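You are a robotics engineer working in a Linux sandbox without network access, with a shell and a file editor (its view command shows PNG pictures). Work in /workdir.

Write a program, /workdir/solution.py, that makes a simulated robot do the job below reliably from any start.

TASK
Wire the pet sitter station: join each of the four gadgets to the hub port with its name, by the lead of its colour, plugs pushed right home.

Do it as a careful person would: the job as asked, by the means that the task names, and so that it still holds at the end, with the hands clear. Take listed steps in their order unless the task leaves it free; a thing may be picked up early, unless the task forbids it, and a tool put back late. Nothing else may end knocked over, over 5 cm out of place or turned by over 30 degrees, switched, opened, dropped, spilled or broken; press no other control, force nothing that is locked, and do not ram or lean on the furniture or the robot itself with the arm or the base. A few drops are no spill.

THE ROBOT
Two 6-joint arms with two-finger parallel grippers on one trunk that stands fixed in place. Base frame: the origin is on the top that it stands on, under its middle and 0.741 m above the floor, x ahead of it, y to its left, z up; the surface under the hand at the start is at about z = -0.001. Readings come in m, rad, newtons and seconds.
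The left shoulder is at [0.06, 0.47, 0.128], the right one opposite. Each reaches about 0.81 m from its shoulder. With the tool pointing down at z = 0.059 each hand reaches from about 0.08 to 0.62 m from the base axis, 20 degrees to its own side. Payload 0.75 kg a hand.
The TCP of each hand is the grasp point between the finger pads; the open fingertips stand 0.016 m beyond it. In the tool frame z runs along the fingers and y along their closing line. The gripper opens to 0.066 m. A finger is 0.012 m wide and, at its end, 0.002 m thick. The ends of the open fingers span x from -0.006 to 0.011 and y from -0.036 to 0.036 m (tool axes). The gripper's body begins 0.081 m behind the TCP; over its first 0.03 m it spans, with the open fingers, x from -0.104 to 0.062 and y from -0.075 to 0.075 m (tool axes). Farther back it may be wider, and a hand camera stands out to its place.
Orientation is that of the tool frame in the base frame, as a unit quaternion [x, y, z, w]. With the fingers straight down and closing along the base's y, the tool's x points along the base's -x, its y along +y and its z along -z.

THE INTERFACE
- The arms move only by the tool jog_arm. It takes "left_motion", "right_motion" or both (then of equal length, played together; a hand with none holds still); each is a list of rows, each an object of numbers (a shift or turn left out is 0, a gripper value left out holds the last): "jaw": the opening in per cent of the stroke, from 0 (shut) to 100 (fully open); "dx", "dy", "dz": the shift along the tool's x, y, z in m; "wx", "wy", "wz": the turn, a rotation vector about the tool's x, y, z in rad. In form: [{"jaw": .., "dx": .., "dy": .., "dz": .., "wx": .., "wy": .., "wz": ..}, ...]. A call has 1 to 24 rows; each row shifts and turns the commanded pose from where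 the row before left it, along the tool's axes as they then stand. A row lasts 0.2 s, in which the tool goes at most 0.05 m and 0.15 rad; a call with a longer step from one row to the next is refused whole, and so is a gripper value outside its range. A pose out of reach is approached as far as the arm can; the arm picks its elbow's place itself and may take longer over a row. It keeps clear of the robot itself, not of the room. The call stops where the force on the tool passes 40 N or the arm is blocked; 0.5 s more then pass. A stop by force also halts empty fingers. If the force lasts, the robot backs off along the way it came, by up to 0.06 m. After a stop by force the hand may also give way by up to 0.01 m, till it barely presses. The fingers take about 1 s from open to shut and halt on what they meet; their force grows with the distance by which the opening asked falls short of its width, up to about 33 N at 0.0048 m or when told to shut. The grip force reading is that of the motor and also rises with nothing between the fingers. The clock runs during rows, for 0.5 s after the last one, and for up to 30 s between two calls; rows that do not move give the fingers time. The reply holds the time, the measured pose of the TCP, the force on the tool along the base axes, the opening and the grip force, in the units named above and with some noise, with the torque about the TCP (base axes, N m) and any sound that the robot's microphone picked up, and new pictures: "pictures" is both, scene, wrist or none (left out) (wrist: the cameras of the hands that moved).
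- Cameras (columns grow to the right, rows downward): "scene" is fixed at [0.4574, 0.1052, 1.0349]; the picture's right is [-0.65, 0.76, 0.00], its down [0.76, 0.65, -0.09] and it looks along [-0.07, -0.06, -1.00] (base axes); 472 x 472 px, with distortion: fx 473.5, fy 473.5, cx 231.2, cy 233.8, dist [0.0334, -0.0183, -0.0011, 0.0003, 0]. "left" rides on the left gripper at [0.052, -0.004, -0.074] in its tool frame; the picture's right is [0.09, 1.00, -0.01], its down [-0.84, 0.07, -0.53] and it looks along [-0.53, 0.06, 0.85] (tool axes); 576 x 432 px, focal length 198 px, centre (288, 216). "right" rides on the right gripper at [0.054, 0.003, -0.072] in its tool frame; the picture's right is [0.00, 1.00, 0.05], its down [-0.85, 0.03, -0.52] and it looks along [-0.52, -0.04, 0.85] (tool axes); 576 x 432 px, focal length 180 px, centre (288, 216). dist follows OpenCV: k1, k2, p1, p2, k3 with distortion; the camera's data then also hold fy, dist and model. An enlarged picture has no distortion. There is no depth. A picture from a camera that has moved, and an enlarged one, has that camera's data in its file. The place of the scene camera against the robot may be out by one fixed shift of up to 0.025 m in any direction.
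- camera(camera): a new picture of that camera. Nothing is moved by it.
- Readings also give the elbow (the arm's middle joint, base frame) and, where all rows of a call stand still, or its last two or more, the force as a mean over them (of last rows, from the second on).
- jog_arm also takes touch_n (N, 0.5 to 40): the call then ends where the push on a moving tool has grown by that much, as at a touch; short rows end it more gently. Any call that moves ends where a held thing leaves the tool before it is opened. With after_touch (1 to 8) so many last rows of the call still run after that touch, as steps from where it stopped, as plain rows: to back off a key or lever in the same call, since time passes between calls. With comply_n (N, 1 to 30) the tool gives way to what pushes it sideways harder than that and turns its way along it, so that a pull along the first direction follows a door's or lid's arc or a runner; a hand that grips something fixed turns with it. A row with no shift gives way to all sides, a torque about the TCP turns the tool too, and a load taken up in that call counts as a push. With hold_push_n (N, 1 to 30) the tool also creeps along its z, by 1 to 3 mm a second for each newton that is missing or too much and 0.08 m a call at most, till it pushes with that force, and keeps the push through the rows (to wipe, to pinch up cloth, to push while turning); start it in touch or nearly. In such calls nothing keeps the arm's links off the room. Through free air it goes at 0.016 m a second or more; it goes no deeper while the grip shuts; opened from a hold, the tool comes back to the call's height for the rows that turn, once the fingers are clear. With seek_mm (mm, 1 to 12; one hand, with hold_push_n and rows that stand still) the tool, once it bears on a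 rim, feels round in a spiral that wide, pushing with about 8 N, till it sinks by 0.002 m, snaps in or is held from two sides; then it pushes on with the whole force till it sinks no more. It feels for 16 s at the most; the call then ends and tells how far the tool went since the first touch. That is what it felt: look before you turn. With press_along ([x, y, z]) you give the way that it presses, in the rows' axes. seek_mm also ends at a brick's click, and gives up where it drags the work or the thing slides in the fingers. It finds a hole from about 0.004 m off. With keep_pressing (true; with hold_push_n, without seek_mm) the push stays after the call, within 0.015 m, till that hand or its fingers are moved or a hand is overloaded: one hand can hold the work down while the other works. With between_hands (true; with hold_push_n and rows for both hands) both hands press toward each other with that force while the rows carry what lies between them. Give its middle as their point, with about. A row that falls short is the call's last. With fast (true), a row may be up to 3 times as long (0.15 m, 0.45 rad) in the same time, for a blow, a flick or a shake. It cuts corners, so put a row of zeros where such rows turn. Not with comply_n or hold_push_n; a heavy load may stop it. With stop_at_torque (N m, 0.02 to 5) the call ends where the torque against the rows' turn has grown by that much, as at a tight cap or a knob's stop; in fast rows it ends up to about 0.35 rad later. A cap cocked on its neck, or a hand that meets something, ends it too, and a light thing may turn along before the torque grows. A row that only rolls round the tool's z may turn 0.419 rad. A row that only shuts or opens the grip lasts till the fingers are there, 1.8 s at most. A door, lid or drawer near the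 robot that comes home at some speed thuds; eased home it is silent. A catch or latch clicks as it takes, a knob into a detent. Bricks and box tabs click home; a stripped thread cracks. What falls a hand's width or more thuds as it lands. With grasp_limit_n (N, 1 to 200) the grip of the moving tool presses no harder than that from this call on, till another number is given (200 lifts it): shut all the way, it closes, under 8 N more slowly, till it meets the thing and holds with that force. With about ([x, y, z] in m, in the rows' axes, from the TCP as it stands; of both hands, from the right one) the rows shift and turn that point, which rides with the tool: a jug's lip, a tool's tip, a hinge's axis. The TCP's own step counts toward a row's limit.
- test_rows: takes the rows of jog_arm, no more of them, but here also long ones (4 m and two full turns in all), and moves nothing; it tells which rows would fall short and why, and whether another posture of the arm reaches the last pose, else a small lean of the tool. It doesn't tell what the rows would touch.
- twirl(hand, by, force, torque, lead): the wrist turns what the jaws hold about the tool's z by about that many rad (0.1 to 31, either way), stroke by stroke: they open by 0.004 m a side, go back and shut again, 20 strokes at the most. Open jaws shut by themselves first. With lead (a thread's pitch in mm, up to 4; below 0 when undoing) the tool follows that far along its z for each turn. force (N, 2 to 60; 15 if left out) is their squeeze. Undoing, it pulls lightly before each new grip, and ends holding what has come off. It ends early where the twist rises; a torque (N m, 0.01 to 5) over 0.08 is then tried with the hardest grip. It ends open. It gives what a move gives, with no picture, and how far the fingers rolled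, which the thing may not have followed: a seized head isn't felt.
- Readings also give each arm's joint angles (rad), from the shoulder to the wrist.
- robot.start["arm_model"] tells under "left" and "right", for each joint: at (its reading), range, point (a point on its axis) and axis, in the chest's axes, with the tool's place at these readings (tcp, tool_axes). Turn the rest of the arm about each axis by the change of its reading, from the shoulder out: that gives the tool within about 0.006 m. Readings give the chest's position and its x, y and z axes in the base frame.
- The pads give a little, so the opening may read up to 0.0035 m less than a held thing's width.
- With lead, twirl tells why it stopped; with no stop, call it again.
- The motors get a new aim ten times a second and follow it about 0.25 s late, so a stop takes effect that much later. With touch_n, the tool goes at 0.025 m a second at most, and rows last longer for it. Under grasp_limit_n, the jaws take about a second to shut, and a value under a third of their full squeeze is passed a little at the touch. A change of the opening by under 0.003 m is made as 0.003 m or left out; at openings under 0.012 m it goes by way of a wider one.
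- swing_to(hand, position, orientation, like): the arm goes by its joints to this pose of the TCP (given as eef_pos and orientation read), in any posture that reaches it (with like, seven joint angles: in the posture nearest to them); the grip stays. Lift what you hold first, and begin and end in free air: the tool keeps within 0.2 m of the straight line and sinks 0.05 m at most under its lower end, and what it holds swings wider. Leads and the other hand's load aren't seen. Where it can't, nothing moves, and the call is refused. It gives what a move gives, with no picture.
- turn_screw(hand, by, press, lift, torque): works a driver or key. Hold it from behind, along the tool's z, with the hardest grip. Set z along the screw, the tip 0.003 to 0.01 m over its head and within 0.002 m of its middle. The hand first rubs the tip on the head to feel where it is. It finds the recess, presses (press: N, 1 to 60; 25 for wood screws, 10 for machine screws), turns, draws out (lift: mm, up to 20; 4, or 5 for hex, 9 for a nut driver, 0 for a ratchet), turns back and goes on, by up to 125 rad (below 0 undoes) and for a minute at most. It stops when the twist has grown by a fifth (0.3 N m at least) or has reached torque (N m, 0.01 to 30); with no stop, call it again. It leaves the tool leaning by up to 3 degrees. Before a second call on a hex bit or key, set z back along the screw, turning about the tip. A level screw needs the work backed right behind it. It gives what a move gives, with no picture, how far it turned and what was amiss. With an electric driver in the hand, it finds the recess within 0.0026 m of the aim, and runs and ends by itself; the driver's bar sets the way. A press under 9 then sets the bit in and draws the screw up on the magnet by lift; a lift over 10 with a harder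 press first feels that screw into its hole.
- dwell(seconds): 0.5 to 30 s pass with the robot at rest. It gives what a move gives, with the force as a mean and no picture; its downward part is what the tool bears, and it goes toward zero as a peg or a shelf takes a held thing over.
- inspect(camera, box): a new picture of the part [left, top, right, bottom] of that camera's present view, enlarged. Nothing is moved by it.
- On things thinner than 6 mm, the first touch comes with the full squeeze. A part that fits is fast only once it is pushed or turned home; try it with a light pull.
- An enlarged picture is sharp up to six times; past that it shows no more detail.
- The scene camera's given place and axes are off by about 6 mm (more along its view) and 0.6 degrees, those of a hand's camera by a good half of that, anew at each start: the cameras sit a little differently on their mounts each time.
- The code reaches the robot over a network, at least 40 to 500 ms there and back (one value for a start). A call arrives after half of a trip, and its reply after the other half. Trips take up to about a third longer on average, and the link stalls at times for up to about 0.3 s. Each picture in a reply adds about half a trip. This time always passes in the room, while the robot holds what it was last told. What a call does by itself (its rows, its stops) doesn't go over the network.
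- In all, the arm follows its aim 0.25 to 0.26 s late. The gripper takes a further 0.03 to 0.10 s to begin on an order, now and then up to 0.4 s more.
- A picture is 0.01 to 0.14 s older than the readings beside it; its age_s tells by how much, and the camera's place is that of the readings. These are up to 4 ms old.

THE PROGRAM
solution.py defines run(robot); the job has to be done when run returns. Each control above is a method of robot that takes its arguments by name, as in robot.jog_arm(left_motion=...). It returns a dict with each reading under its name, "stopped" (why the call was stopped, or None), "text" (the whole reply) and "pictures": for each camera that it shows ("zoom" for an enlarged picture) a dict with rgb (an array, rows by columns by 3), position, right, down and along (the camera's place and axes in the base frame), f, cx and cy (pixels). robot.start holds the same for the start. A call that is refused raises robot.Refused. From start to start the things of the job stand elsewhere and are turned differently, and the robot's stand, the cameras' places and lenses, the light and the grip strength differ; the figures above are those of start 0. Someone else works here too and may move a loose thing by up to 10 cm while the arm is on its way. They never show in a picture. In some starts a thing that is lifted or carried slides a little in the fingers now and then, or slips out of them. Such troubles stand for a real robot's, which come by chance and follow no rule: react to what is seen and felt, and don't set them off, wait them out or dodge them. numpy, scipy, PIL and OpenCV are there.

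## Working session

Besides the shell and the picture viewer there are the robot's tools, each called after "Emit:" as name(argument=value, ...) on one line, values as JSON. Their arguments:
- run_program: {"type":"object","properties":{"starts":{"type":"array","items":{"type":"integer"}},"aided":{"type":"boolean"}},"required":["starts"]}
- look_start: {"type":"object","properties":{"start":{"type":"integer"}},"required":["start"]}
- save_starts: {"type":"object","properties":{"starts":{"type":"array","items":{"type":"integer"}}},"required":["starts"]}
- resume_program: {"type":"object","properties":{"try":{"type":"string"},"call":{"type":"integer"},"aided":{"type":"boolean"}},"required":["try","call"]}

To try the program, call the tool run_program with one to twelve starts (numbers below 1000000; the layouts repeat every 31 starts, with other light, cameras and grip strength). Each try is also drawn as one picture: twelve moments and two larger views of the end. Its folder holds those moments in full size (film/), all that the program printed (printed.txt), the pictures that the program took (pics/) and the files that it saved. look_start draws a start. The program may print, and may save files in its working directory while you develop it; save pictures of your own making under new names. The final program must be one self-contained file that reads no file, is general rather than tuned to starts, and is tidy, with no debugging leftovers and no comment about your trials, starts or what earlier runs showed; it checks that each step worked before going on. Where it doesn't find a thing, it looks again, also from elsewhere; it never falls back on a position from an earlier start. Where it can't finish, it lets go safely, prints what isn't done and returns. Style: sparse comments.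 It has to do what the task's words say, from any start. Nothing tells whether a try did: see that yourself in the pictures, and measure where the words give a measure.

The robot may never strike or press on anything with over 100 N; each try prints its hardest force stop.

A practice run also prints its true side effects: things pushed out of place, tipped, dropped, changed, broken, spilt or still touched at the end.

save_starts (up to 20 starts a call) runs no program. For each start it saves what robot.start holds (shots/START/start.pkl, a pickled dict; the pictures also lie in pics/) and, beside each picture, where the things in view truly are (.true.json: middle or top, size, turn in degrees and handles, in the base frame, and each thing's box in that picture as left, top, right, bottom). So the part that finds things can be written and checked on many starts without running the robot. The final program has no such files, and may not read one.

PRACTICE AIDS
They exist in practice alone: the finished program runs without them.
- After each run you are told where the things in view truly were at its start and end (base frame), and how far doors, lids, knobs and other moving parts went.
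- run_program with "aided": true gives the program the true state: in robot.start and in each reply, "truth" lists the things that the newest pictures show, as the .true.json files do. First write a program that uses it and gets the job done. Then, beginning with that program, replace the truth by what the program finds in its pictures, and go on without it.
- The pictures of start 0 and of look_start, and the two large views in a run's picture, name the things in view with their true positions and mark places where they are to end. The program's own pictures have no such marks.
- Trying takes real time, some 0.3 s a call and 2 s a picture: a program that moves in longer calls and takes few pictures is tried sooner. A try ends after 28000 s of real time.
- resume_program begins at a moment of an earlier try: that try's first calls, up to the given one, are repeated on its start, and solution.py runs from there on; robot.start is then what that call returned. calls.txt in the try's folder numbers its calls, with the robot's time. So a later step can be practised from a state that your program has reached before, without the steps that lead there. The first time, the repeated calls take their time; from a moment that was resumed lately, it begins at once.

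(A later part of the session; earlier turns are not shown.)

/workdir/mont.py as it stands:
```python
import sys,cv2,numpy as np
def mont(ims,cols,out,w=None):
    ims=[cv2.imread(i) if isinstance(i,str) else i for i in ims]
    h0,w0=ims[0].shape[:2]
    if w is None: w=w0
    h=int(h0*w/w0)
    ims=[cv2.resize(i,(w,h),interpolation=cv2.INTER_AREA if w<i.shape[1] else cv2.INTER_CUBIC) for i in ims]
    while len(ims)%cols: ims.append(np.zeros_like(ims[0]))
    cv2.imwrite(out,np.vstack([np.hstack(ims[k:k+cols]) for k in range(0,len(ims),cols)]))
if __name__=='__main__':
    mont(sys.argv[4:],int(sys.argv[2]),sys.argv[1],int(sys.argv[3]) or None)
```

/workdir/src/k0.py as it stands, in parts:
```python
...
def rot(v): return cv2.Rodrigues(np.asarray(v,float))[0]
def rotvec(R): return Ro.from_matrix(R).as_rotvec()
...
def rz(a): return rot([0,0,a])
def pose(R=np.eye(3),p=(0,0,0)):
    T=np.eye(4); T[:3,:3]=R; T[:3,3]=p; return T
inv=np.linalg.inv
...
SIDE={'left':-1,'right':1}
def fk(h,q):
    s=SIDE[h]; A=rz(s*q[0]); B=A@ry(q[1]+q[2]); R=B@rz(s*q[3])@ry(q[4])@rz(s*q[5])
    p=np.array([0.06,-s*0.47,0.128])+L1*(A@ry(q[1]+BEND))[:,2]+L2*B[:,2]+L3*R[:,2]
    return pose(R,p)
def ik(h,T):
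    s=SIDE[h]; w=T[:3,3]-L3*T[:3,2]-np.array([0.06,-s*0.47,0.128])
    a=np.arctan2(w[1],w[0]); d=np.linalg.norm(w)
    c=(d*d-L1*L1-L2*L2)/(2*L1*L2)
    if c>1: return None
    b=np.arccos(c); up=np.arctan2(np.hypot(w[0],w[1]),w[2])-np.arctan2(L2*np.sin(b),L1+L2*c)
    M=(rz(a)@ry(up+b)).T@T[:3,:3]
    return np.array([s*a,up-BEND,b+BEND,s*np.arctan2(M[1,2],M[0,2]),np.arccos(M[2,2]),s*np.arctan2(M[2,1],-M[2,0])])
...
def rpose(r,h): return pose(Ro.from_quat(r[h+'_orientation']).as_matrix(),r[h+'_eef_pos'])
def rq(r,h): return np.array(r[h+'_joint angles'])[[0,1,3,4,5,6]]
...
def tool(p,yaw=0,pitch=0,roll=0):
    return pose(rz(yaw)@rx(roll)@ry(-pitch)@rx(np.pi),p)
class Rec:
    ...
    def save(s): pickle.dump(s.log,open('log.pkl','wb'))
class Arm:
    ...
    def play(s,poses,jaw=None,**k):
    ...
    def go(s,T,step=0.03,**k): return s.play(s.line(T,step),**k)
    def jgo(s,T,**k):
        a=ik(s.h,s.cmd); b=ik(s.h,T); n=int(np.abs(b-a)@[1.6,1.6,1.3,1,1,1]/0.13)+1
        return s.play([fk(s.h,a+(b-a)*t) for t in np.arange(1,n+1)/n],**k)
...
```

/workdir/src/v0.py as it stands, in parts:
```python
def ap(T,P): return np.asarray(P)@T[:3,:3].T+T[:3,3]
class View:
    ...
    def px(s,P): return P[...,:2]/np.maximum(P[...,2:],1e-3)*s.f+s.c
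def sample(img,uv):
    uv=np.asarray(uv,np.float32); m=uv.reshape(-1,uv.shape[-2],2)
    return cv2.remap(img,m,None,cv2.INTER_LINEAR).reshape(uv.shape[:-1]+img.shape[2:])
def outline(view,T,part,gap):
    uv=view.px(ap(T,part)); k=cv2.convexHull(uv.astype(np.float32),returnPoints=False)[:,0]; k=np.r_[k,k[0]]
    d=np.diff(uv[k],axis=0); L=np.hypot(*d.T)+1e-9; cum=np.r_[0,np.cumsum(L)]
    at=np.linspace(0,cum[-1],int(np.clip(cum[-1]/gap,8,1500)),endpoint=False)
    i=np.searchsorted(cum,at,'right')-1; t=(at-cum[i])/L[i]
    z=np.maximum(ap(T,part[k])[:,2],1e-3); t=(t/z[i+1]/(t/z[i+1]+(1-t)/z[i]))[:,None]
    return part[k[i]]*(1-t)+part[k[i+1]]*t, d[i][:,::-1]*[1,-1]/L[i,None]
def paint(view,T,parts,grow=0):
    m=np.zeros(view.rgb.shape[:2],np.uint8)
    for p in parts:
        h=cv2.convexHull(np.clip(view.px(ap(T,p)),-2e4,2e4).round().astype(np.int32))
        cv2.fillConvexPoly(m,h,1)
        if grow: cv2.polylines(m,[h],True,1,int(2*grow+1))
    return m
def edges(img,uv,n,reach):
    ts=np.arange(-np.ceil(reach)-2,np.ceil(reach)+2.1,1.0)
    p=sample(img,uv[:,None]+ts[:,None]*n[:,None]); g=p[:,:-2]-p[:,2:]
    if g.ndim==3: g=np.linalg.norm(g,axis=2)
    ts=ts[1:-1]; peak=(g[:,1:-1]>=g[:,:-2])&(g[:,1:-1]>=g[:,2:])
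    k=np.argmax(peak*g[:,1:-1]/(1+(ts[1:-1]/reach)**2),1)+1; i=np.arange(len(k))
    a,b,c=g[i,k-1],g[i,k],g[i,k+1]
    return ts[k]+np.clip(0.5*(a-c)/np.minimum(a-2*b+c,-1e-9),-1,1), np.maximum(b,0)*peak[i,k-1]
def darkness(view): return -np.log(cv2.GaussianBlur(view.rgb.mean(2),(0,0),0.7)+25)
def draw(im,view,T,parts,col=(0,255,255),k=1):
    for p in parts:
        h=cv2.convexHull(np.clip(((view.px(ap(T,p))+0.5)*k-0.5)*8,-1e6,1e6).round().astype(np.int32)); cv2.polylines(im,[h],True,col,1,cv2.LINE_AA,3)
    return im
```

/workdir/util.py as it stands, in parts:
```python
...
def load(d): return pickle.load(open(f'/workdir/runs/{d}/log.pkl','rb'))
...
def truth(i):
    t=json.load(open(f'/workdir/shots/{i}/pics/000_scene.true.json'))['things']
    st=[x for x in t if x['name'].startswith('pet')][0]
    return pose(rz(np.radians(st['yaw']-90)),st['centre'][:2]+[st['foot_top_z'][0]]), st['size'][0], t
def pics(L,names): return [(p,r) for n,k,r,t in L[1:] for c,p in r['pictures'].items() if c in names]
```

```bash
cd /workdir && cat >> src/v0.py <<'EOF'
def nudge(T,x,pivot=np.zeros(3)):
    R=rot(x[3:6]); return T@pose(R,x[:3]+pivot-R@pivot)
def solve(residual,x,rounds=4):
    """x is in units of its prior spread"""
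    for _ in range(rounds):
        r,w=residual(x); J=np.column_stack([(residual(x+1e-3*e)[0]-r)/1e-3 for e in np.eye(len(x))])
        w=w/(1+r*r); H=(J.T*w)@J+np.eye(len(x)); x=x-np.linalg.solve(H,J.T@(w*r)+x)
    return x,H
def contour(view,T,parts,gap):
    O=[outline(view,T,p,gap) for p in parts]
    return np.vstack([o[0] for o in O]),np.vstack([o[1] for o in O])
def search(view,img,poses,P,n,reach,shrink=1,level=0.08):
    img=cv2.GaussianBlur(img,(0,0),0.5*shrink)[::shrink,::shrink]; free=view.free[::shrink,::shrink]
    gy,gx=np.gradient(img); mag=np.hypot(gx,gy); r=int(reach/shrink); maps=[]
    for a in np.arange(16)*np.pi/8:
        c=np.maximum(-(gx*np.cos(a)+gy*np.sin(a))/(mag+1e-6),0)**4*np.minimum(mag/level,1)
        c=cv2.blur(cv2.dilate(c.astype(np.float32),np.ones((3,3))),(2,2),anchor=(0,0)) if 0 else 0.5*(c+cv2.dilate(c.astype(np.float32),np.ones((3,3)))).astype(np.float32)
        maps.append(np.pad((c-0.2)*free,2*r))
    k=np.round(np.arctan2(n[:,1],n[:,0])/(np.pi/8)).astype(int)%16; best=(-1e9,)
    for T in poses:
        uv=view.px(ap(T,P)); acc=np.zeros((2*r+1,2*r+1),np.float32)
        for (u,v),j in zip(np.round(uv/shrink).astype(int)+r,k):
            if 0<=u<img.shape[1]+2*r and 0<=v<img.shape[0]+2*r: acc+=maps[j][v:v+2*r+1,u:u+2*r+1]
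        v,u=np.unravel_index(acc.argmax(),acc.shape)
        if acc[v,u]>best[0]: best=(acc[v,u],uv+(np.array([u,v])-r)*shrink)
    return best
def box(x,y,z): return np.array([[a,b,c] for a in x for b in y for c in z],float)/1000
def disc(x,y,z,r,n=24):
    a=np.arange(n)*2*np.pi/n; return np.c_[np.full(n,x),y+r*np.cos(a),z+r*np.sin(a)]/1000
def fingers(w,whole=True):
    tip=np.array([[8.4,.3,15.6],[-1.2,.3,15.6],[8.4,1.8,15.6],[-1.2,1.8,15.6],[-25.4,6.75,-50],[18.65,26.9,-38],[18.65,6.75,-38]])
    root=np.array([[18,6,-38],[18,27,-38],[27,7,-47],[27,29,-47],[31,8,-57],[31,29,-57],[22,8,-66],[22,29,-66],[-25.4,6.75,-50],[-29,7.5,-62],[-20,8,-85],[-20,29,-85]])
    return [(p/1000+[0,w/2,0])*[1,s,1] for s in (1,-1) for p in ((tip,root) if whole else (tip,))]
PZ,BZ=36.5,21
HOLE={'green':(4.3,),'black':(6.4,),'blue':(13.4,9.6),'red':(13.6,6)}
PORTS=[('blue',-270),('green',-168),('green',-69),('blue',-23),('black',23),('red',69),('red',165),('black',270)]
def marks():
    o=[]
    for c,y in PORTS:
        h=np.array(HOLE[c])/2
        o+=[disc(0,y,PZ,h[0]) if len(h)==1 else box([0],[y-h[0],y+h[0]],[PZ-h[1],PZ+h[1]]), box([0],[y-14,y+14],[BZ-2,BZ+2])]
    return o
def station_fit(v,T0,pivot,s=0.968,wide=True,sig=None):
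    d=darkness(v); M=[m*s for m in marks()]; M=[m for m in M if ap(T0,m)[:,2].min()>0.02 and np.abs(v.px(ap(T0,m))-v.size/2).max()<380]
    if sig is None: sig=np.array([.008,.008,.008,.05,.05,.05])
    x=np.zeros(6); rng=np.random.default_rng(0)
    if wide:
        P,n=contour(v,T0,M,4); P2,n2=contour(v,T0,[box([0,4],[y-40,y+40],[0,12])*s for c,y in PORTS if abs(y/1000-pivot[1])<0.12],16); k=np.abs(n2[:,1])>0.9
        P=np.vstack([P,P2[k]]); n=np.vstack([n,n2[k]])
        H=[nudge(T0,rng.normal(size=6)*sig*[1,0,1,1,.5,1]*0.8,pivot) for _ in range(250)]
        sc,uv=search(v,d,H,P,n,45); w=np.repeat(sample(v.free,uv),2)
        x,_=solve(lambda x:((v.px(ap(nudge(T0,x*sig,pivot),P))-uv).ravel()/20,w*10),x,6)
    for reach in (3,2,1.5):
        T=nudge(T0,x*sig,pivot); P,n=contour(v,T,M,1.5); uv=v.px(ap(T,P)); e,st=edges(d,uv,n,reach*v.f/190); fr=sample(v.free,uv)>0.99
        w=np.clip(st/0.2,0,1)**2*fr; tg=(uv*n).sum(1)+e
        x,H=solve(lambda x:(((v.px(ap(nudge(T0,x*sig,pivot),P))*n).sum(1)-tg)/(0.35*reach),w*0.3),x)
    return nudge(T0,x*sig,pivot),x*sig,np.sqrt(np.diag(inv(H)))*sig,((abs(e)<1)*w).sum()/max(fr.sum(),1),fr.sum()
def finger_fit(v,X,w):
    d=darkness(v); P,n=contour(v,inv(X),fingers(w,False),2); m=P[:,2]>-0.02; P=P[m]; n=n[m]
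    G=np.stack(np.meshgrid(*[np.arange(-10,10.1,1)]*3),-1).reshape(-1,3)/1000
    uv=v.px(ap(inv(X),P[None,::2]-G[:,None])); x=G[np.minimum(sample(d,uv-2*n[::2])-sample(d,uv+2*n[::2]),0.6).mean(1).argmax()]/0.004
    for reach in (4,2,2):
        uv=v.px(ap(inv(X),P-x*0.004)); e,st=edges(d,uv,n,reach); tg=(uv*n).sum(1)+e
        x,_=solve(lambda x:(((v.px(ap(inv(X),P-x*0.004))*n).sum(1)-tg)/0.4,st>0.1),x)
    return pose(p=x*0.004)@X
EOF
cat > a3.py <<'EOF'
from util import *
import time
exec(open('src/v0.py').read())
ims=[]; D={}
for i in (0,3,10,19,25):
    L=load(f'006_start{i}'); S,l,t=truth(i); s=l/0.636; S=S@pose(p=[0.0405*s,0,0])
    for h in SIDE:
        X=None
        for c,r in pics(L,[h]):
            v=View(c); Tt=rpose(r,h)
            if X is None: X0=inv(Tt)@v.T; X=finger_fit(v,X0,0.0659)
            Tt=v.T@inv(X0)
            v.free=1-paint(v,inv(X),fingers(0.0659),3).astype('f4')
            T0=inv(Tt@X)@S; t0=time.time()
            T,x,sd,q,nn=station_fit(v,T0,ap(inv(S),Tt[:3,3]),s)
            Tr=S@inv(T)@inv(X); qq=ik(h,Tr)
            print(i,h[0],np.round((Tr[:3,3]-Tt[:3,3])*1000,1),np.round(np.degrees(rotvec(Tr[:3,:3]@Tt[:3,:3].T)),1),np.round(sd*[1e3,1e3,1e3,57,57,57],1),'%.2f %d'%(q,nn), None if qq is None else np.round(np.degrees(qq-rq(r,h)),1))
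            ims.append(draw(draw(c['rgb'].copy(),v,T,[m*s for m in marks()]),v,inv(X),fingers(0.0659),(255,0,255))[...,::-1])
mont([ims[k] for k in (0,1,3,8,14,18)],3,'v/m.png',576)
EOF
python3 a3.py
```

```text
0 l [ 0.9  0.9 -0.4] [-0.9  3.8 -1.1] [4.8 2.8 3.8 0.5 1.3 0.3] 0.33 241 [-1.3  2.4 -3.3  2.6  4.  -2.2]
0 l [-3.4  0.1 -0.2] [-1.5 -0.3 -0.7] [1.2 2.9 1.9 0.9 1.1 1. ] 0.95 126 [-0.4 -1.   1.7  1.4 -1.4 -1.5]
0 l [-4.9  0.1 -0.3] [-1.7 -0.2 -0.4] [0.8 1.8 1.2 0.7 0.8 0.8] 0.97 139 [-0.2 -1.5  2.6  1.4 -2.3 -0.9]
0 l [-4.4 -0.9  0.8] [-1.6  0.1 -0.8] [0.9 1.3 1.  0.7 0.8 0.7] 0.92 182 [-0.  -1.7  2.9  1.2 -2.3 -0.9]
0 l [-0.4  3.6  0.1] [-1.9  3.2 -0.6] [5.4 3.6 4.5 0.6 1.4 0.3] 0.33 207 [-1.8  1.1 -1.7  3.2  2.6 -1.9]
0 r [-7.3 -4.2  2.7] [1.  0.9 1.4] [3.4 1.8 2.4 0.4 1.1 0.2] 0.50 265 [-0.4 -2.1  3.1  1.4 -0.9 -1.7]
0 r [-4.1 -1.5  0.6] [0.4 1.9 1.5] [1.3 2.9 2.  0.9 1.1 1.1] 0.96 119 [-0.4  0.1 -0.1  1.6  1.3 -2.4]
0 r [-3.6 -3.5  1.3] [0.7 1.9 1.2] [1.2 2.6 1.9 1.1 1.3 1.2] 0.98 95 [-0.7 -0.9  1.4  1.8  0.2 -1.9]
0 r [-1.5 -5.7 -2.4] [-0.8  1.9  0.1] [0.4 0.7 0.5 0.5 0.3 0.3] 0.99 237 [-0.5 -0.9  1.4  1.7  0.3 -1.2]
0 r [-7.6 -5.1  3. ] [1.  0.8 1.5] [3.5 1.7 2.4 0.4 1.1 0.2] 0.53 262 [-0.3 -3.   4.7  1.3 -1.7 -1.7]
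3 l [-2.9 -0.6  0. ] [-0.1 -0.4  2.4] [4.  1.6 3.2 0.4 1.2 0.2] 0.50 187 [ 0.2 -0.8  1.1 -0.  -0.7  2.6]
3 l [-2.7 -0.5 -2.7] [0.  0.2 2.1] [1.3 3.2 2.2 0.9 1.2 1.2] 0.99 111 [ 0.2 -0.1  0.8  0.1 -0.4  2.1]
3 l [-3.4  0.2 -3.2] [0.  0.1 2.2] [0.9 1.9 1.3 0.7 0.9 0.9] 0.99 143 [ 0.2 -0.2  1.1  0.1 -0.7  2.3]
3 l [-3.2 -0.1 -3.5] [0.1 0.2 2.2] [0.9 1.2 1.1 0.6 0.8 0.6] 1.00 181 [ 0.2 -0.3  1.4  0.1 -0.8  2.3]
3 l [-3.6 -0.9  0.2] [-0.2 -0.6  2.4] [4.7 2.  3.9 0.5 1.3 0.3] 0.53 157 [ 0.3 -1.1  1.7 -0.1 -1.   2.6]
3 r [-1.6  9.6 -1.8] [-0.   1.5 -0.2] [4.5 3.  3.4 0.6 1.3 0.3] 0.38 201 [ 0.5  3.6 -6.3  1.1  3.8  0.8]
3 r [-5.2  4.2 -2.2] [ 0.4  0.3 -1.3] [1.3 2.9 2.1 0.9 1.2 1.1] 0.96 121 [ 0.5 -0.3  1.1  0.6 -0.8  1.6]
3 r [-6.4  1.6 -1.1] [ 1.4 -0.5 -2.1] [0.8 1.8 1.6 0.7 1.  0.8] 0.97 127 [ 0.4 -2.9  5.7  0.4 -4.1  2.8]
3 r [-5.5  0.2 -3.9] [ 2.3  0.4 -1.6] [0.4 0.8 0.5 0.5 0.3 0.3] 0.99 275 [ 0.3 -1.8  4.1 -0.1 -2.1  4.2]
3 r [-0.8 -1.4  6.3] [ 3.1  0.5 -1.9] [5.1 4.  4.5 0.7 1.4 0.4] 0.36 146 [-1.  -2.1  2.4  2.6 -1.9  1.7]
10 l [  3.5   9.3 -10.8] [ 5.7  2.5 -0.8] [4.8 2.  5.3 0.7 1.5 0.4] 0.43 179 [ 0.5  3.3 -2.2 -3.7  3.9 -0.2]
10 l [-3.2 -1.7 -2.4] [-0.2 -2.5  1.9] [1.1 3.2 1.9 0.9 1.  1.2] 0.98 115 [ 0.9 -1.5  2.7 -1.1 -3.4  3.4]
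10 l [-4.9 -4.3 -1.9] [-0.7 -2.6  1.9] [0.9 1.3 1.3 0.5 0.8 0.6] 0.99 149 [ 1.4 -1.5  2.8 -1.3 -3.7  3.8]
10 l [-5.8 -6.4 -0.8] [-0.9 -2.7  1.8] [0.7 1.  0.9 0.5 0.7 0.5] 0.99 223 [ 1.5 -1.6  2.8 -1.6 -3.7  3.8]
10 l [6.8 3.3 0.8] [-0.6  1.2  2.8] [5.2 4.2 4.8 0.7 1.2 0.4] 0.40 145 [-1.4  1.4 -2.1  1.2  1.4  1.5]
10 r [ 1.8 12.7  1.7] [ 4.5  4.5 -4.3] [5.3 2.9 5.7 0.6 1.4 0.4] 0.37 245 [-1.6  3.  -5.1  6.5  2.2  3.9]
10 r [-10.5  18.2  -6.9] [1.5 1.9 1.6] [1.6 0.9 2.9 0.2 1.5 0.2] 0.45 133 [ 1.4  1.6 -1.4  2.4  0.1 -0.8]
10 r [-5.4 10.8  5.3] [ 1.7 -0.  -1.3] [2.1 1.1 1.8 0.5 1.2 0.6] 0.74 146 [ 0.7 -0.1 -0.9  1.  -0.4  1.9]
10 r [-10.5   4.9  -0.1] [ 4.6  1.4 -2.2] [0.5 1.  0.6 0.7 0.4 0.4] 0.98 257 [ 0.4 -3.   5.4  1.7 -3.9  5.4]
10 r [2.5 8.1 0.5] [ 4.9  4.4 -4.3] [5.5 2.8 5.5 0.6 1.3 0.4] 0.37 226 [-2.2  2.2 -3.7  6.9  1.2  4. ]
19 l [ 1.9 -0.8  6.9] [-3.   1.9 -0.1] [4.7 2.7 4.2 0.5 1.5 0.3] 0.39 186 [-1.3  2.2 -5.4  3.8  3.6 -0.4]
19 l [-4.8  0.7 -0.9] [-2.2  1.   1.2] [1.4 3.  2.1 0.9 1.2 1.1] 0.99 116 [-0.8 -1.2  2.6  2.6 -1.3  0.1]
19 l [-4.5  2.1 -1.3] [-2.1  1.6  1.1] [0.8 1.9 1.2 0.7 0.8 0.8] 0.97 149 [-0.7 -1.7  3.6  2.7 -1.7  0.4]
19 l [-3.4  5.5 -3.7] [-2.3  1.5  1.7] [0.5 0.9 0.6 0.6 0.4 0.4] 0.98 230 [-0.8 -2.9  5.7  2.1 -3.   2.4]
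19 l [-2.4  4.7  2.9] [-3.6  1.2  0.5] [5.2 2.9 4.3 0.6 1.5 0.3] 0.45 132 [-1.8 -2.   2.8  4.1 -1.4 -0.2]
19 r [ 0.6 -2.8  0.2] [1.4 0.8 1.4] [4.5 2.5 3.5 0.6 1.4 0.2] 0.40 137 [-1.  -0.8  1.3  2.4 -0.9 -2. ]
19 r [-3.3  0.6 -1.4] [ 0.5 -0.5  1.4] [1.  3.1 1.8 1.  1.  1.2] 0.99 130 [ 0.  -2.1  4.3  0.4 -3.  -1.1]
19 r [-4.7  1.2 -0.4] [ 0.6 -0.6  1.2] [0.8 1.5 1.5 0.7 1.  0.6] 0.96 112 [ 0.3 -2.4  4.7  0.1 -3.5 -0.1]
25 l [2.3 0.9 3.3] [-1.3  5.8  0.6] [3.8 2.8 3.3 0.6 1.1 0.4] 0.39 252 [-2.8  2.7 -3.8  4.8  5.  -2.1]
25 l [-4.   4.6 -0.2] [0.1 1.8 0.4] [1.5 3.2 2.1 0.9 1.2 1.1] 0.99 115 [-0.8 -0.1  0.3  1.3  1.5 -0.9]
25 l [-3.2  5.5 -1. ] [0.7 2.1 0.2] [0.9 2.2 1.3 0.8 0.9 1. ] 0.99 147 [-0.8  0.1  0.   1.5  1.7 -1. ]
25 l [-2.5  6.4 -0.5] [0.7 1.7 0.3] [0.9 0.4 1.  0.2 0.8 0.2] 0.98 233 [-0.6 -0.4  0.8  1.2  1.1 -0.5]
25 l [-0.8  7.8  4.8] [-1.1  4.6  0.8] [4.6 2.6 3.8 0.5 1.2 0.3] 0.26 251 [-2.8  0.9 -2.   3.8  4.1 -1.8]
25 r [-3.8 -2.2 -2. ] [-1.4 -1.4  1.2] [3.9 1.9 2.8 0.4 1.2 0.2] 0.50 225 [ 1.1 -0.8  1.4 -1.8 -0.6 -0. ]
25 r [-1.4 -2.2 -2.9] [-1.3 -0.4  1.8] [1.6 3.5 2.3 1.  1.3 1.3] 0.97 106 [ 0.5  0.2  0.4 -1.2  0.1 -0.8]
25 r [-1.4 -2.8 -3.9] [-0.8 -0.4  1. ] [1.2 2.3 2.2 0.8 1.4 1.1] 0.95 100 [ 0.2 -0.   1.  -0.7 -0.5 -0.5]
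25 r [-2.2 -1.  -3.7] [-1.  -1.1  1.1] [0.9 1.3 1.2 0.6 0.9 0.7] 0.99 181 [ 0.6 -0.2  1.  -1.3 -0.6 -0.3]
25 r [-0.5 -1.4 -2.4] [-1.6 -0.4  1.1] [4.4 2.3 3.3 0.5 1.3 0.3] 0.48 195 [ 0.6  0.3  0.1 -1.3  0.5 -0.7]
```

View /workdir/v/m.png

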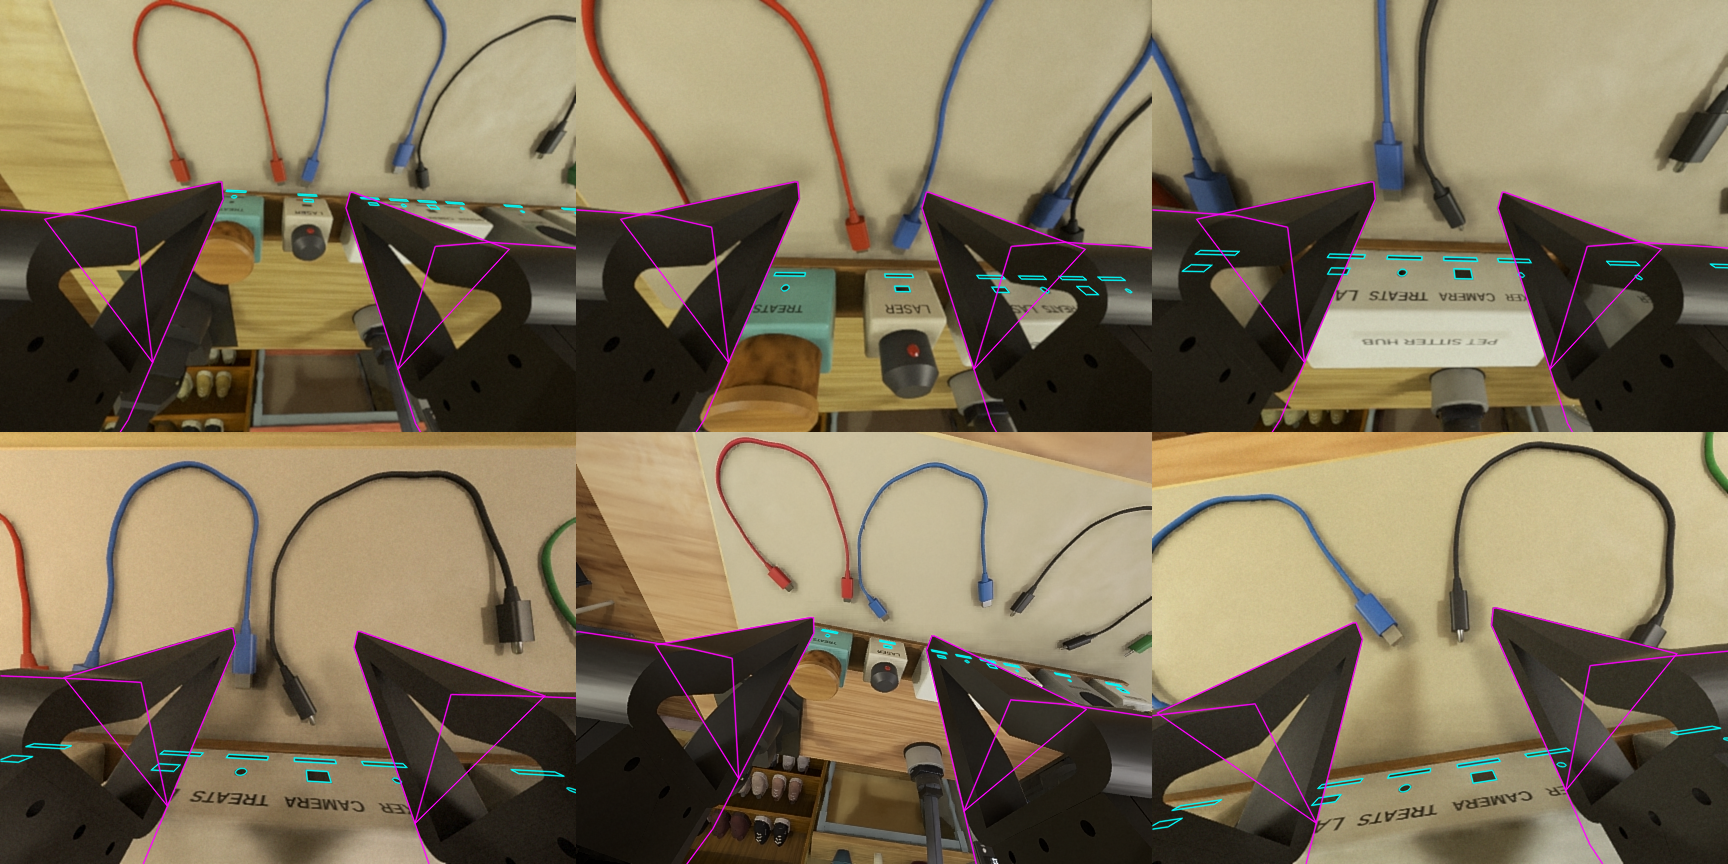

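```bash
cd /workdir && sed -i 's/^PZ,BZ=36.5,21/PZ,BZ=38,22.5/; s/box(\[0,4\],\[y-40,y+40\],\[0,12\])/box([0],[y-40,y+40],[0,14])/' src/v0.py && cat >> src/v0.py <<'EOF'
PLUG={'green':(14,14,(3.5,)),'black':(14,10,(5.5,)),'blue':(17,13,(12,8)),'red':(18,9,(12,4.5))}
def plug_parts(c,s):
    w,l,t=PLUG[c]; r=2.5; a=np.arange(5)*np.pi/8
    ring=[(sy*(w/2-r+r*np.cos(b)),sz*(7-r+r*np.sin(b))) for sy in (1,-1) for sz in (1,-1) for b in a]
    body=np.array([(x,y,z) for x in (0,30) for y,z in ring])/1000
    boot=np.vstack([disc(30,0,0,4.2),disc(42,0,0,2.7)])
    tip=np.vstack([disc(0,0,0,t[0]/2),disc(-l+1,0,0,t[0]/2),disc(-l,0,0,t[0]/2-0.8)]) if len(t)==1 else box([0,-l],[-t[0]/2,t[0]/2],[-t[1]/2,t[1]/2])
    return [body*s,boot*s,tip*s]
def tint(v,c):
    R,G,B=np.log(cv2.GaussianBlur(v.rgb,(0,0),0.8)+20).transpose(2,0,1)
    return {'red':R-G,'blue':B-R,'green':1.5*(G-R),'black':-np.maximum(np.maximum(R,G),B+0.3)}[c]
def silhouette(v,T,parts,gap,use):
    Ps,ns=[],[]
    for i in use:
        P,n=outline(v,T,parts[i],gap); m=sample(paint(v,T,[p for j,p in enumerate(parts) if j!=i and j<2],1),v.px(ap(T,P)))==0
        if i==1: m&=P[:,0]<parts[1][:,0].max()-0.001
        Ps.append(P[m]); ns.append(n[m])
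    return np.vstack(Ps),np.vstack(ns)
def plug_fit(v,T0,c,s,sig,reach=None,nh=60):
    d=tint(v,c); M=plug_parts(c,s); pivot=np.array([0.015,0,0]); x=np.zeros(6); rng=np.random.default_rng(0); ppm=v.f/ap(T0,pivot)[2]/1000
    if reach:
        k=max(1,int(ppm/1.5)); P,n=silhouette(v,T0,M,1.2*ppm,(0,1))
        sc,uv=search(v,d,[nudge(T0,rng.normal(size=6)*sig*[0,0,1,1,1,1],pivot) for _ in range(nh)],P,n,reach*ppm,k); w=np.repeat(sample(v.free,uv),2)
        x,_=solve(lambda x:((v.px(ap(nudge(T0,x*sig,pivot),P))-uv).ravel()/20/ppm,w*100),x,6)
    for r in (2,1,0.6):
        r=max(r*ppm,1.5); T=nudge(T0,x*sig,pivot); P,n=silhouette(v,T,M,0.5*ppm,(0,1)); uv=v.px(ap(T,P)); e,st=edges(d,uv,n,r); fr=sample(v.free,uv)>0.99
        w=np.clip(st/0.15,0,1)**2*fr; tg=(uv*n).sum(1)+e
        x,H=solve(lambda x:(((v.px(ap(nudge(T0,x*sig,pivot),P))*n).sum(1)-tg)/(0.35*r),w*0.3),x)
    return nudge(T0,x*sig,pivot),x*sig,np.sqrt(np.diag(inv(H)))*sig,((abs(e)<0.6*r)*w).sum()/max(fr.sum(),1),fr.sum()
EOF
cat > src/e3.py <<'EOF'
DEAD=np.array([0.005,0.011,0.010,0.004,0.004,0.005]); BIAS=np.array([0.001,-0.006,0,-0.003,0.001,0.003])
class Hand(Arm):
    def __init__(s,robot,h):
        super().__init__(robot,h); v=View(robot.start['pictures'][h]); s.X0=inv(s.T)@v.T; s.X=finger_fit(v,s.X0,0.0659); s.C=np.eye(4)
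    @property
    def true(s): return s.C@s.T
    def settle(s,T,tol=0.0006,n=6):
        G=inv(s.C)@T; qg=ik(s.h,G)
        for i in range(n):
            e=np.linalg.norm(G[:3,3]-s.T[:3,3]); a=np.linalg.norm(rotvec(G[:3,:3].T@s.T[:3,:3]))
            if e<tol and a<0.012: break
            dq=qg-ik(s.h,s.T); s.go(fk(s.h,ik(s.h,s.cmd)+dq))
        print(' settle',i,np.round((s.T[:3,3]-G[:3,3])*1000,1),np.round(np.degrees(rotvec(s.T[:3,:3]@G[:3,:3].T)),1),s.r[s.h+'_wrist_force'])
    def view(s,P=None):
        if P is None: c=s.play([s.cmd],pictures='wrist')['pictures'][s.h]
        else:
            v=View(s.robot.start['pictures'][s.h]); uv=v.px(ap(inv(s.X),P)); lo=np.clip(uv.min(0),0,v.size-20); hi=np.clip(uv.max(0),lo+20,v.size)
            c=s.robot.inspect(camera=s.h,box=[int(a) for a in np.r_[lo,hi]])['pictures']['zoom']
        v=View(c); v.free=1-paint(v,inv(s.X),fingers(s.r[s.h+'_width']),int(v.f/190*1.5)+1).astype('f4'); v.tool=v.T@inv(s.X0); c['X']=s.X; c['X0']=s.X0; c['C']=s.C; c['w']=s.r[s.h+'_width']; c['h']=s.h; v.pic=c; return v
    def locate(s,S,sc,P=None,wide=True,sig=None):
        v=s.view(P); T,x,sd,q,n=station_fit(v,inv(s.C@v.tool@s.X)@S,ap(inv(S),s.true[:3,3]),sc,wide,sig)
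        print(' station',np.round(x*[1e3,1e3,1e3,57,57,57],1),np.round(sd*[1e3,1e3,1e3,57,57,57],1),'%.2f %d'%(q,n))
        if q>0.7: s.C=S@inv(T)@inv(v.tool@s.X)
        v.pic['TS']=T; return v
def ptruth(r,c,near):
    t=[t for t in r['truth'] if t['name']==c+' plug']
    return min(t,key=lambda t:np.linalg.norm(np.array(t['centre'][:2])-near[:2]))
def pt(r,c,near,S):
    t=ptruth(r,c,near); return np.round(ap(inv(S),t['centre'])*1000,1),t['yaw'],t['tilt'],t['foot_top_z']
def run(robot):
    robot=Rec(robot)
    try:
        st=[t for t in robot.start['truth'] if t['name'].startswith('pet')][0]; sc=st['size'][0]/0.636
        S=pose(rz(np.radians(st['yaw']-90)),st['centre'][:2]+[st['foot_top_z'][0]])@pose(p=[0.0447*sc,0,0])
        H={h:Hand(robot,h) for h in SIDE}
        for h,a in H.items(): a.jgo(fk(h,np.array([0.3,-0.3,1.6,0,1.8,-2.2])))
        for h,c,near,py in JOBS:
            a=H[h]; s=SIDE[h]; print('=====',h,c)
            a.jgo(S@tool([0.1,-s*0.21,0.2])); a.go(S@tool([0.1,-s*0.21,0.07])); a.locate(S,sc)
            t=ptruth(robot.camera(camera='scene') if 0 else robot.start,c,np.array(near))
            Pl=pose(rz(np.radians(t['yaw']-90)),t['centre'][:2]+[S[2,3]+0.007*sc])@pose(p=[-(42-PLUG[c][1])/2000*sc,0,0])
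            G=tool([0,0,0],0,np.radians(-5))@pose(p=[-0.0035,0,-0.011]); G[0,3]+=0.017
            a.go(inv(a.C)@pose(p=[0,0,0.035])@Pl@G,jaw=55); a.settle(pose(p=[0,0,0.03])@Pl@G,0.002)
            v=a.view(ap(inv(a.true)@Pl,box([-30,60],[-30,30],[0])))
            T,x,sd,q,n=plug_fit(v,inv(a.C@v.tool@a.X)@Pl,c,sc,np.array([.006,.006,.003,.02,.02,.1]),15); v.pic['TP']=T; v.pic['col']=c
            print(' plug',np.round(x*[1e3,1e3,1e3,57,57,57],1),np.round(sd*[1e3,1e3,1e3,57,57,57],1),'%.2f %d'%(q,n))
            Pl=a.C@v.tool@a.X@T
            a.settle(pose(p=[0,0,0.02])@Pl@G,0.001); a.go(pose(p=[0,0,-0.017])@a.cmd,0.008); a.settle(Pl@G)
            B=ap(inv(G),box([-25,48],[-20,20],[0]))
            def inhand(Hp,sig=np.array([.003,.001,.003,.03,.08,.03])):
                v=a.view(B); T,x,sd,q,n=plug_fit(v,inv(a.X)@Hp,c,sc,sig,5); v.pic['TP']=T; v.pic['col']=c
                print(' inhand',np.round(x*[1e3,1e3,1e3,57,57,57],1),np.round(sd*[1e3,1e3,1e3,57,57,57],1),'%.2f %d'%(q,n), pt(robot.log[-1][2],c,a.true[:3,3],S)); return a.X@T
            Hp=inhand(inv(G))
            r=a.play([a.cmd],jaw=0); print(' grip',r[h+'_width'],r[h+'_finger_force'])
            Hp=inhand(Hp)
            a.go(pose(p=[0,0,0.04])@a.cmd,0.015)
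            Port=S@pose(p=np.array([0,py,PZ])/1000*sc); tl=PLUG[c][1]/1000*sc
            a.go(inv(a.C)@Port@pose(p=[tl+0.035,0,0.003])@inv(Hp),0.02); a.settle(Port@pose(p=[tl+0.03,0,0])@inv(Hp),0.001); a.view()
            Hp=inhand(Hp)
            for gap,k in ((0.015,3),(0.005,1),(0.003,0.3),(0.003,0.3)):
                a.locate(S,sc,np.vstack([ap(inv(a.true)@Port,box([0],[-20,20],[-25,25])),B.mean(0)]),False,np.array([.002,.002,.002,.01,.01,.01])*k)
                a.settle(Port@pose(p=[tl+gap,0,0])@inv(Hp),0.0004)
            print(' home at',np.round(ap(inv(S)@Port,[(42-PLUG[c][1])/2000*sc,0,0])*1000,1))
            insert(robot,a,Port,Hp,tl,lambda:inhand(Hp))
            a.play([a.cmd],jaw=45); inhand(Hp)
            a.go(pose(p=[0.01,0,0.05])@a.cmd,0.015); a.view(); print(pt(a.r,c,a.true[:3,3],S))
            a.go(pose(p=[0.0,0,0.1])@a.cmd)
    finally: robot.save()
def insert(robot,a,Port,Hp,tl,look):
    for i in range(16):
        r=a.go(pose(p=-0.003*Port[:3,0])@a.cmd); E=inv(Port)@a.true@Hp
        print('  push',i,np.round(E[:3,3]*1000,1),np.round(np.degrees(rotvec(E[:3,:3])),1),r[a.h+'_wrist_force'],[l for l in r['text'].split('\n') if 'sound' in l or 'heard' in l])
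        if i%4==3: look()
        if r[a.h+'_wrist_force'][0]>28 or r['stopped']: break
    look()
    while a.r[a.h+'_wrist_force'][0]>3: a.go(pose(p=0.004*Port[:3,0])@a.cmd)
JOBS=[('left','red',(0.45,0.455),165),('right','green',(0.42,-0.2),-168),('left','black',(0.42,0.07),23)]
EOF
cat src/k0.py src/v0.py src/e3.py > solution.py
```

```text
(no output)
```

Emit:
run_program(starts=[10], aided=true)

```text
start 10: the program ran to its end; ended at 242 s after 282 calls; force stops 1, the hardest at 44 N; side effects: none; picture: runs/007_start10/film.png
truly, at the start (base frame, m): green lead middle [0.542, -0.204, 0.011]; green plug middle [0.467, -0.296, 0.015], turned 94.0 degrees; green plug middle [0.423, -0.197, 0.015], turned 121.0 degrees; black lead middle [0.508, -0.005, 0.011]; black plug middle [0.386, -0.051, 0.015], turned 95.0 degrees; black plug middle [0.421, 0.072, 0.015], turned 77.0 degrees; blue lead middle [0.532, 0.205, 0.011]; blue plug middle [0.438, 0.129, 0.015], turned 132.0 degrees; blue plug middle [0.421, 0.244, 0.015], turned 87.0 degrees; red lead middle [0.53, 0.378, 0.011]; red plug middle [0.409, 0.276, 0.015], turned 124.0 degrees; red plug middle [0.452, 0.455, 0.015], turned 97.0 degrees; pet sitter station middle [0.281, 0.068, 0.066], turned 91.0 degrees; wiring board middle [0.401, 0.07, 0.004], turned 91.0 degrees
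truly, at the end (base frame, m): green lead middle [0.477, -0.157, 0.011]; green plug middle [0.461, -0.296, 0.015], turned 121.0 degrees; green plug middle [0.318, -0.098, 0.015], turned 89.0 degrees; black lead middle [0.508, -0.005, 0.011]; black plug middle [0.385, -0.051, 0.015], turned 93.0 degrees; black plug middle [0.42, 0.072, 0.015], turned 78.0 degrees; blue lead middle [0.532, 0.204, 0.011]; blue plug middle [0.438, 0.128, 0.015], turned 131.0 degrees; blue plug middle [0.421, 0.244, 0.015], turned 88.0 degrees; red lead middle [0.444, 0.288, 0.011]; red plug middle [0.415, 0.269, 0.015], turned 72.0 degrees; red plug middle [0.317, 0.217, 0.015], turned 134.0 degrees; pet sitter station middle [0.242, 0.055, 0.066], turned 92.0 degrees; wiring board middle [0.4, 0.07, 0.004], turned 91.0 degrees
 0.9 2.  1.7 4.5 1.7] 0.07 63 (array([95.3,  1.6,  6. ]), 78.0, 90, [0.009, 0.022])
 station [-0.8  0.   0.6  0.   0.1  0. ] [4.6 2.  3.9 1.6 1.6 1.6] 0.04 63
 settle 5 [-1.4  1.1  1.2] [ 0.3 -0.  -0.1] [-1.5, 1.2, -1.0]
 station [ 0.4 -0.7  0.1  0.  -0.1  0. ] [1.6 0.5 1.2 0.6 0.6 0.6] 0.10 91
 settle 5 [-0.7 -0.9 -0.4] [-0.3 -0.   0.1] [2.1, -2.7, -0.4]
 station [ 0.3 -0.  -0.3  0.  -0.   0. ] [0.4 0.6 0.4 0.2 0.2 0.2] 0.02 52
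 settle 5 [-0.8  0.6  0.5] [ 0.2 -0.1 -0.1] [-1.0, 1.4, -0.9]
 station [ 0.2  0.5 -0.2  0.  -0.  -0. ] [0.4 0.1 0.4 0.2 0.2 0.2] 0.18 66
 settle 5 [-1.7  1.1 -1.2] [ 0.3  0.2 -0. ] [-1.0, 0.5, 0.2]
 home at [15.7 22.5 37.2]
  push 0 [10.9  1.3 -1.1] [0.3 0.2 0. ] [-1.0, 0.4, 0.4] []
  push 1 [10.3  3.  -4.2] [0.5 0.4 0. ] [2.4, -3.2, 0.9] []
  push 2 [ 8.7  3.7 -6.1] [0.7 0.5 0.1] [1.5, -3.4, -0.1] []
  push 3 [  5.7   5.  -10. ] [1.1 0.8 0.2] [4.0, -3.8, -0.4] []
 inhand [-0.3  0.   0.3  0.   0.1  0. ] [2.2 0.9 2.  1.7 4.5 1.7] 0.02 60 (array([95.3,  1.6,  6. ]), 78.0, 90, [0.009, 0.022])
  push 4 [ 2.3  4.6 -9.7] [1.  0.6 0.2] [2.5, -4.4, -1.1] []
  push 5 [ -0.1   4.7 -10.3] [1.  0.5 0. ] [3.0, -3.5, 0.4] []
  push 6 [ -3.9   4.3 -10.8] [1.1 0.5 0. ] [3.5, -3.6, -0.4] []
  push 7 [ -7.1   3.8 -11. ] [1.1 0.5 0. ] [3.3, -3.8, -0.8] []
 inhand [-1.   0.4  0.9  0.1  0.4  0.3] [1.3 0.4 2.4 1.7 4.5 1.5] 0.09 55 (array([95.3,  1.6,  6. ]), 78.0, 90, [0.009, 0.022])
  push 8 [ -8.9   3.8 -12.1] [1.1 0.5 0.2] [3.3, -3.2, 0.8] []
  push 9 [ -9.5   3.7 -11.8] [0.9 0.5 0.5] [5.7, -4.5, -1.4] []
  push 10 [ -9.6   4.1 -11.4] [0.8 0.3 0.8] [6.3, -4.6, -1.8] []
  push 11 [-10.3   5.1 -10.7] [ 0.5 -0.2  1.1] [8.9, -5.3, -0.8] []
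 inhand [0.7 0.2 0.5 0.1 0.3 0.3] [1.  0.5 1.9 1.6 4.2 1.4] 0.14 65 (array([95.3,  1.6,  6. ]), 78.0, 90, [0.009, 0.022])
  push 12 [-11.1   6.   -9.7] [ 0.3 -0.2  1.3] [7.8, -6.1, -0.5] []
  push 13 [-11.8   6.5  -9.1] [ 0.3 -0.3  1.6] [9.2, -6.0, 0.6] []
  push 14 [-13.7   6.3  -8.2] [ 0.1 -0.5  1.7] [8.9, -4.2, 1.2] []
  push 15 [-16.4   6.3  -6.9] [-0.  -0.6  1.8] [9.1, -4.5, 2.3] []
 inhand [-1.9  0.2  2.8 -0.2  1.3 -0.2] [1.  0.7 1.4 1.7 3.9 1.6] 0.25 39 (array([95.3,  1.6,  6. ]), 78.0, 90, [0.009, 0.022])
 inhand [-1.9  0.2  2.8 -0.2  1.2 -0.2] [1.  0.7 1.4 1.7 3.9 1.6] 0.25 39 (array([95.3,  1.6,  6. ]), 78.0, 90, [0.009, 0.022])
 inhand [ 3.3 -1.8  0.8  0.1  1.   0.9] [1.1 0.3 1.3 1.6 3.7 0.9] 0.10 196 (array([95.3,  1.6,  6. ]), 78.0, 90, [0.009, 0.022])
(array([95.3,  1.6,  6. ]), 78.0, 90, [0.009, 0.022])
```

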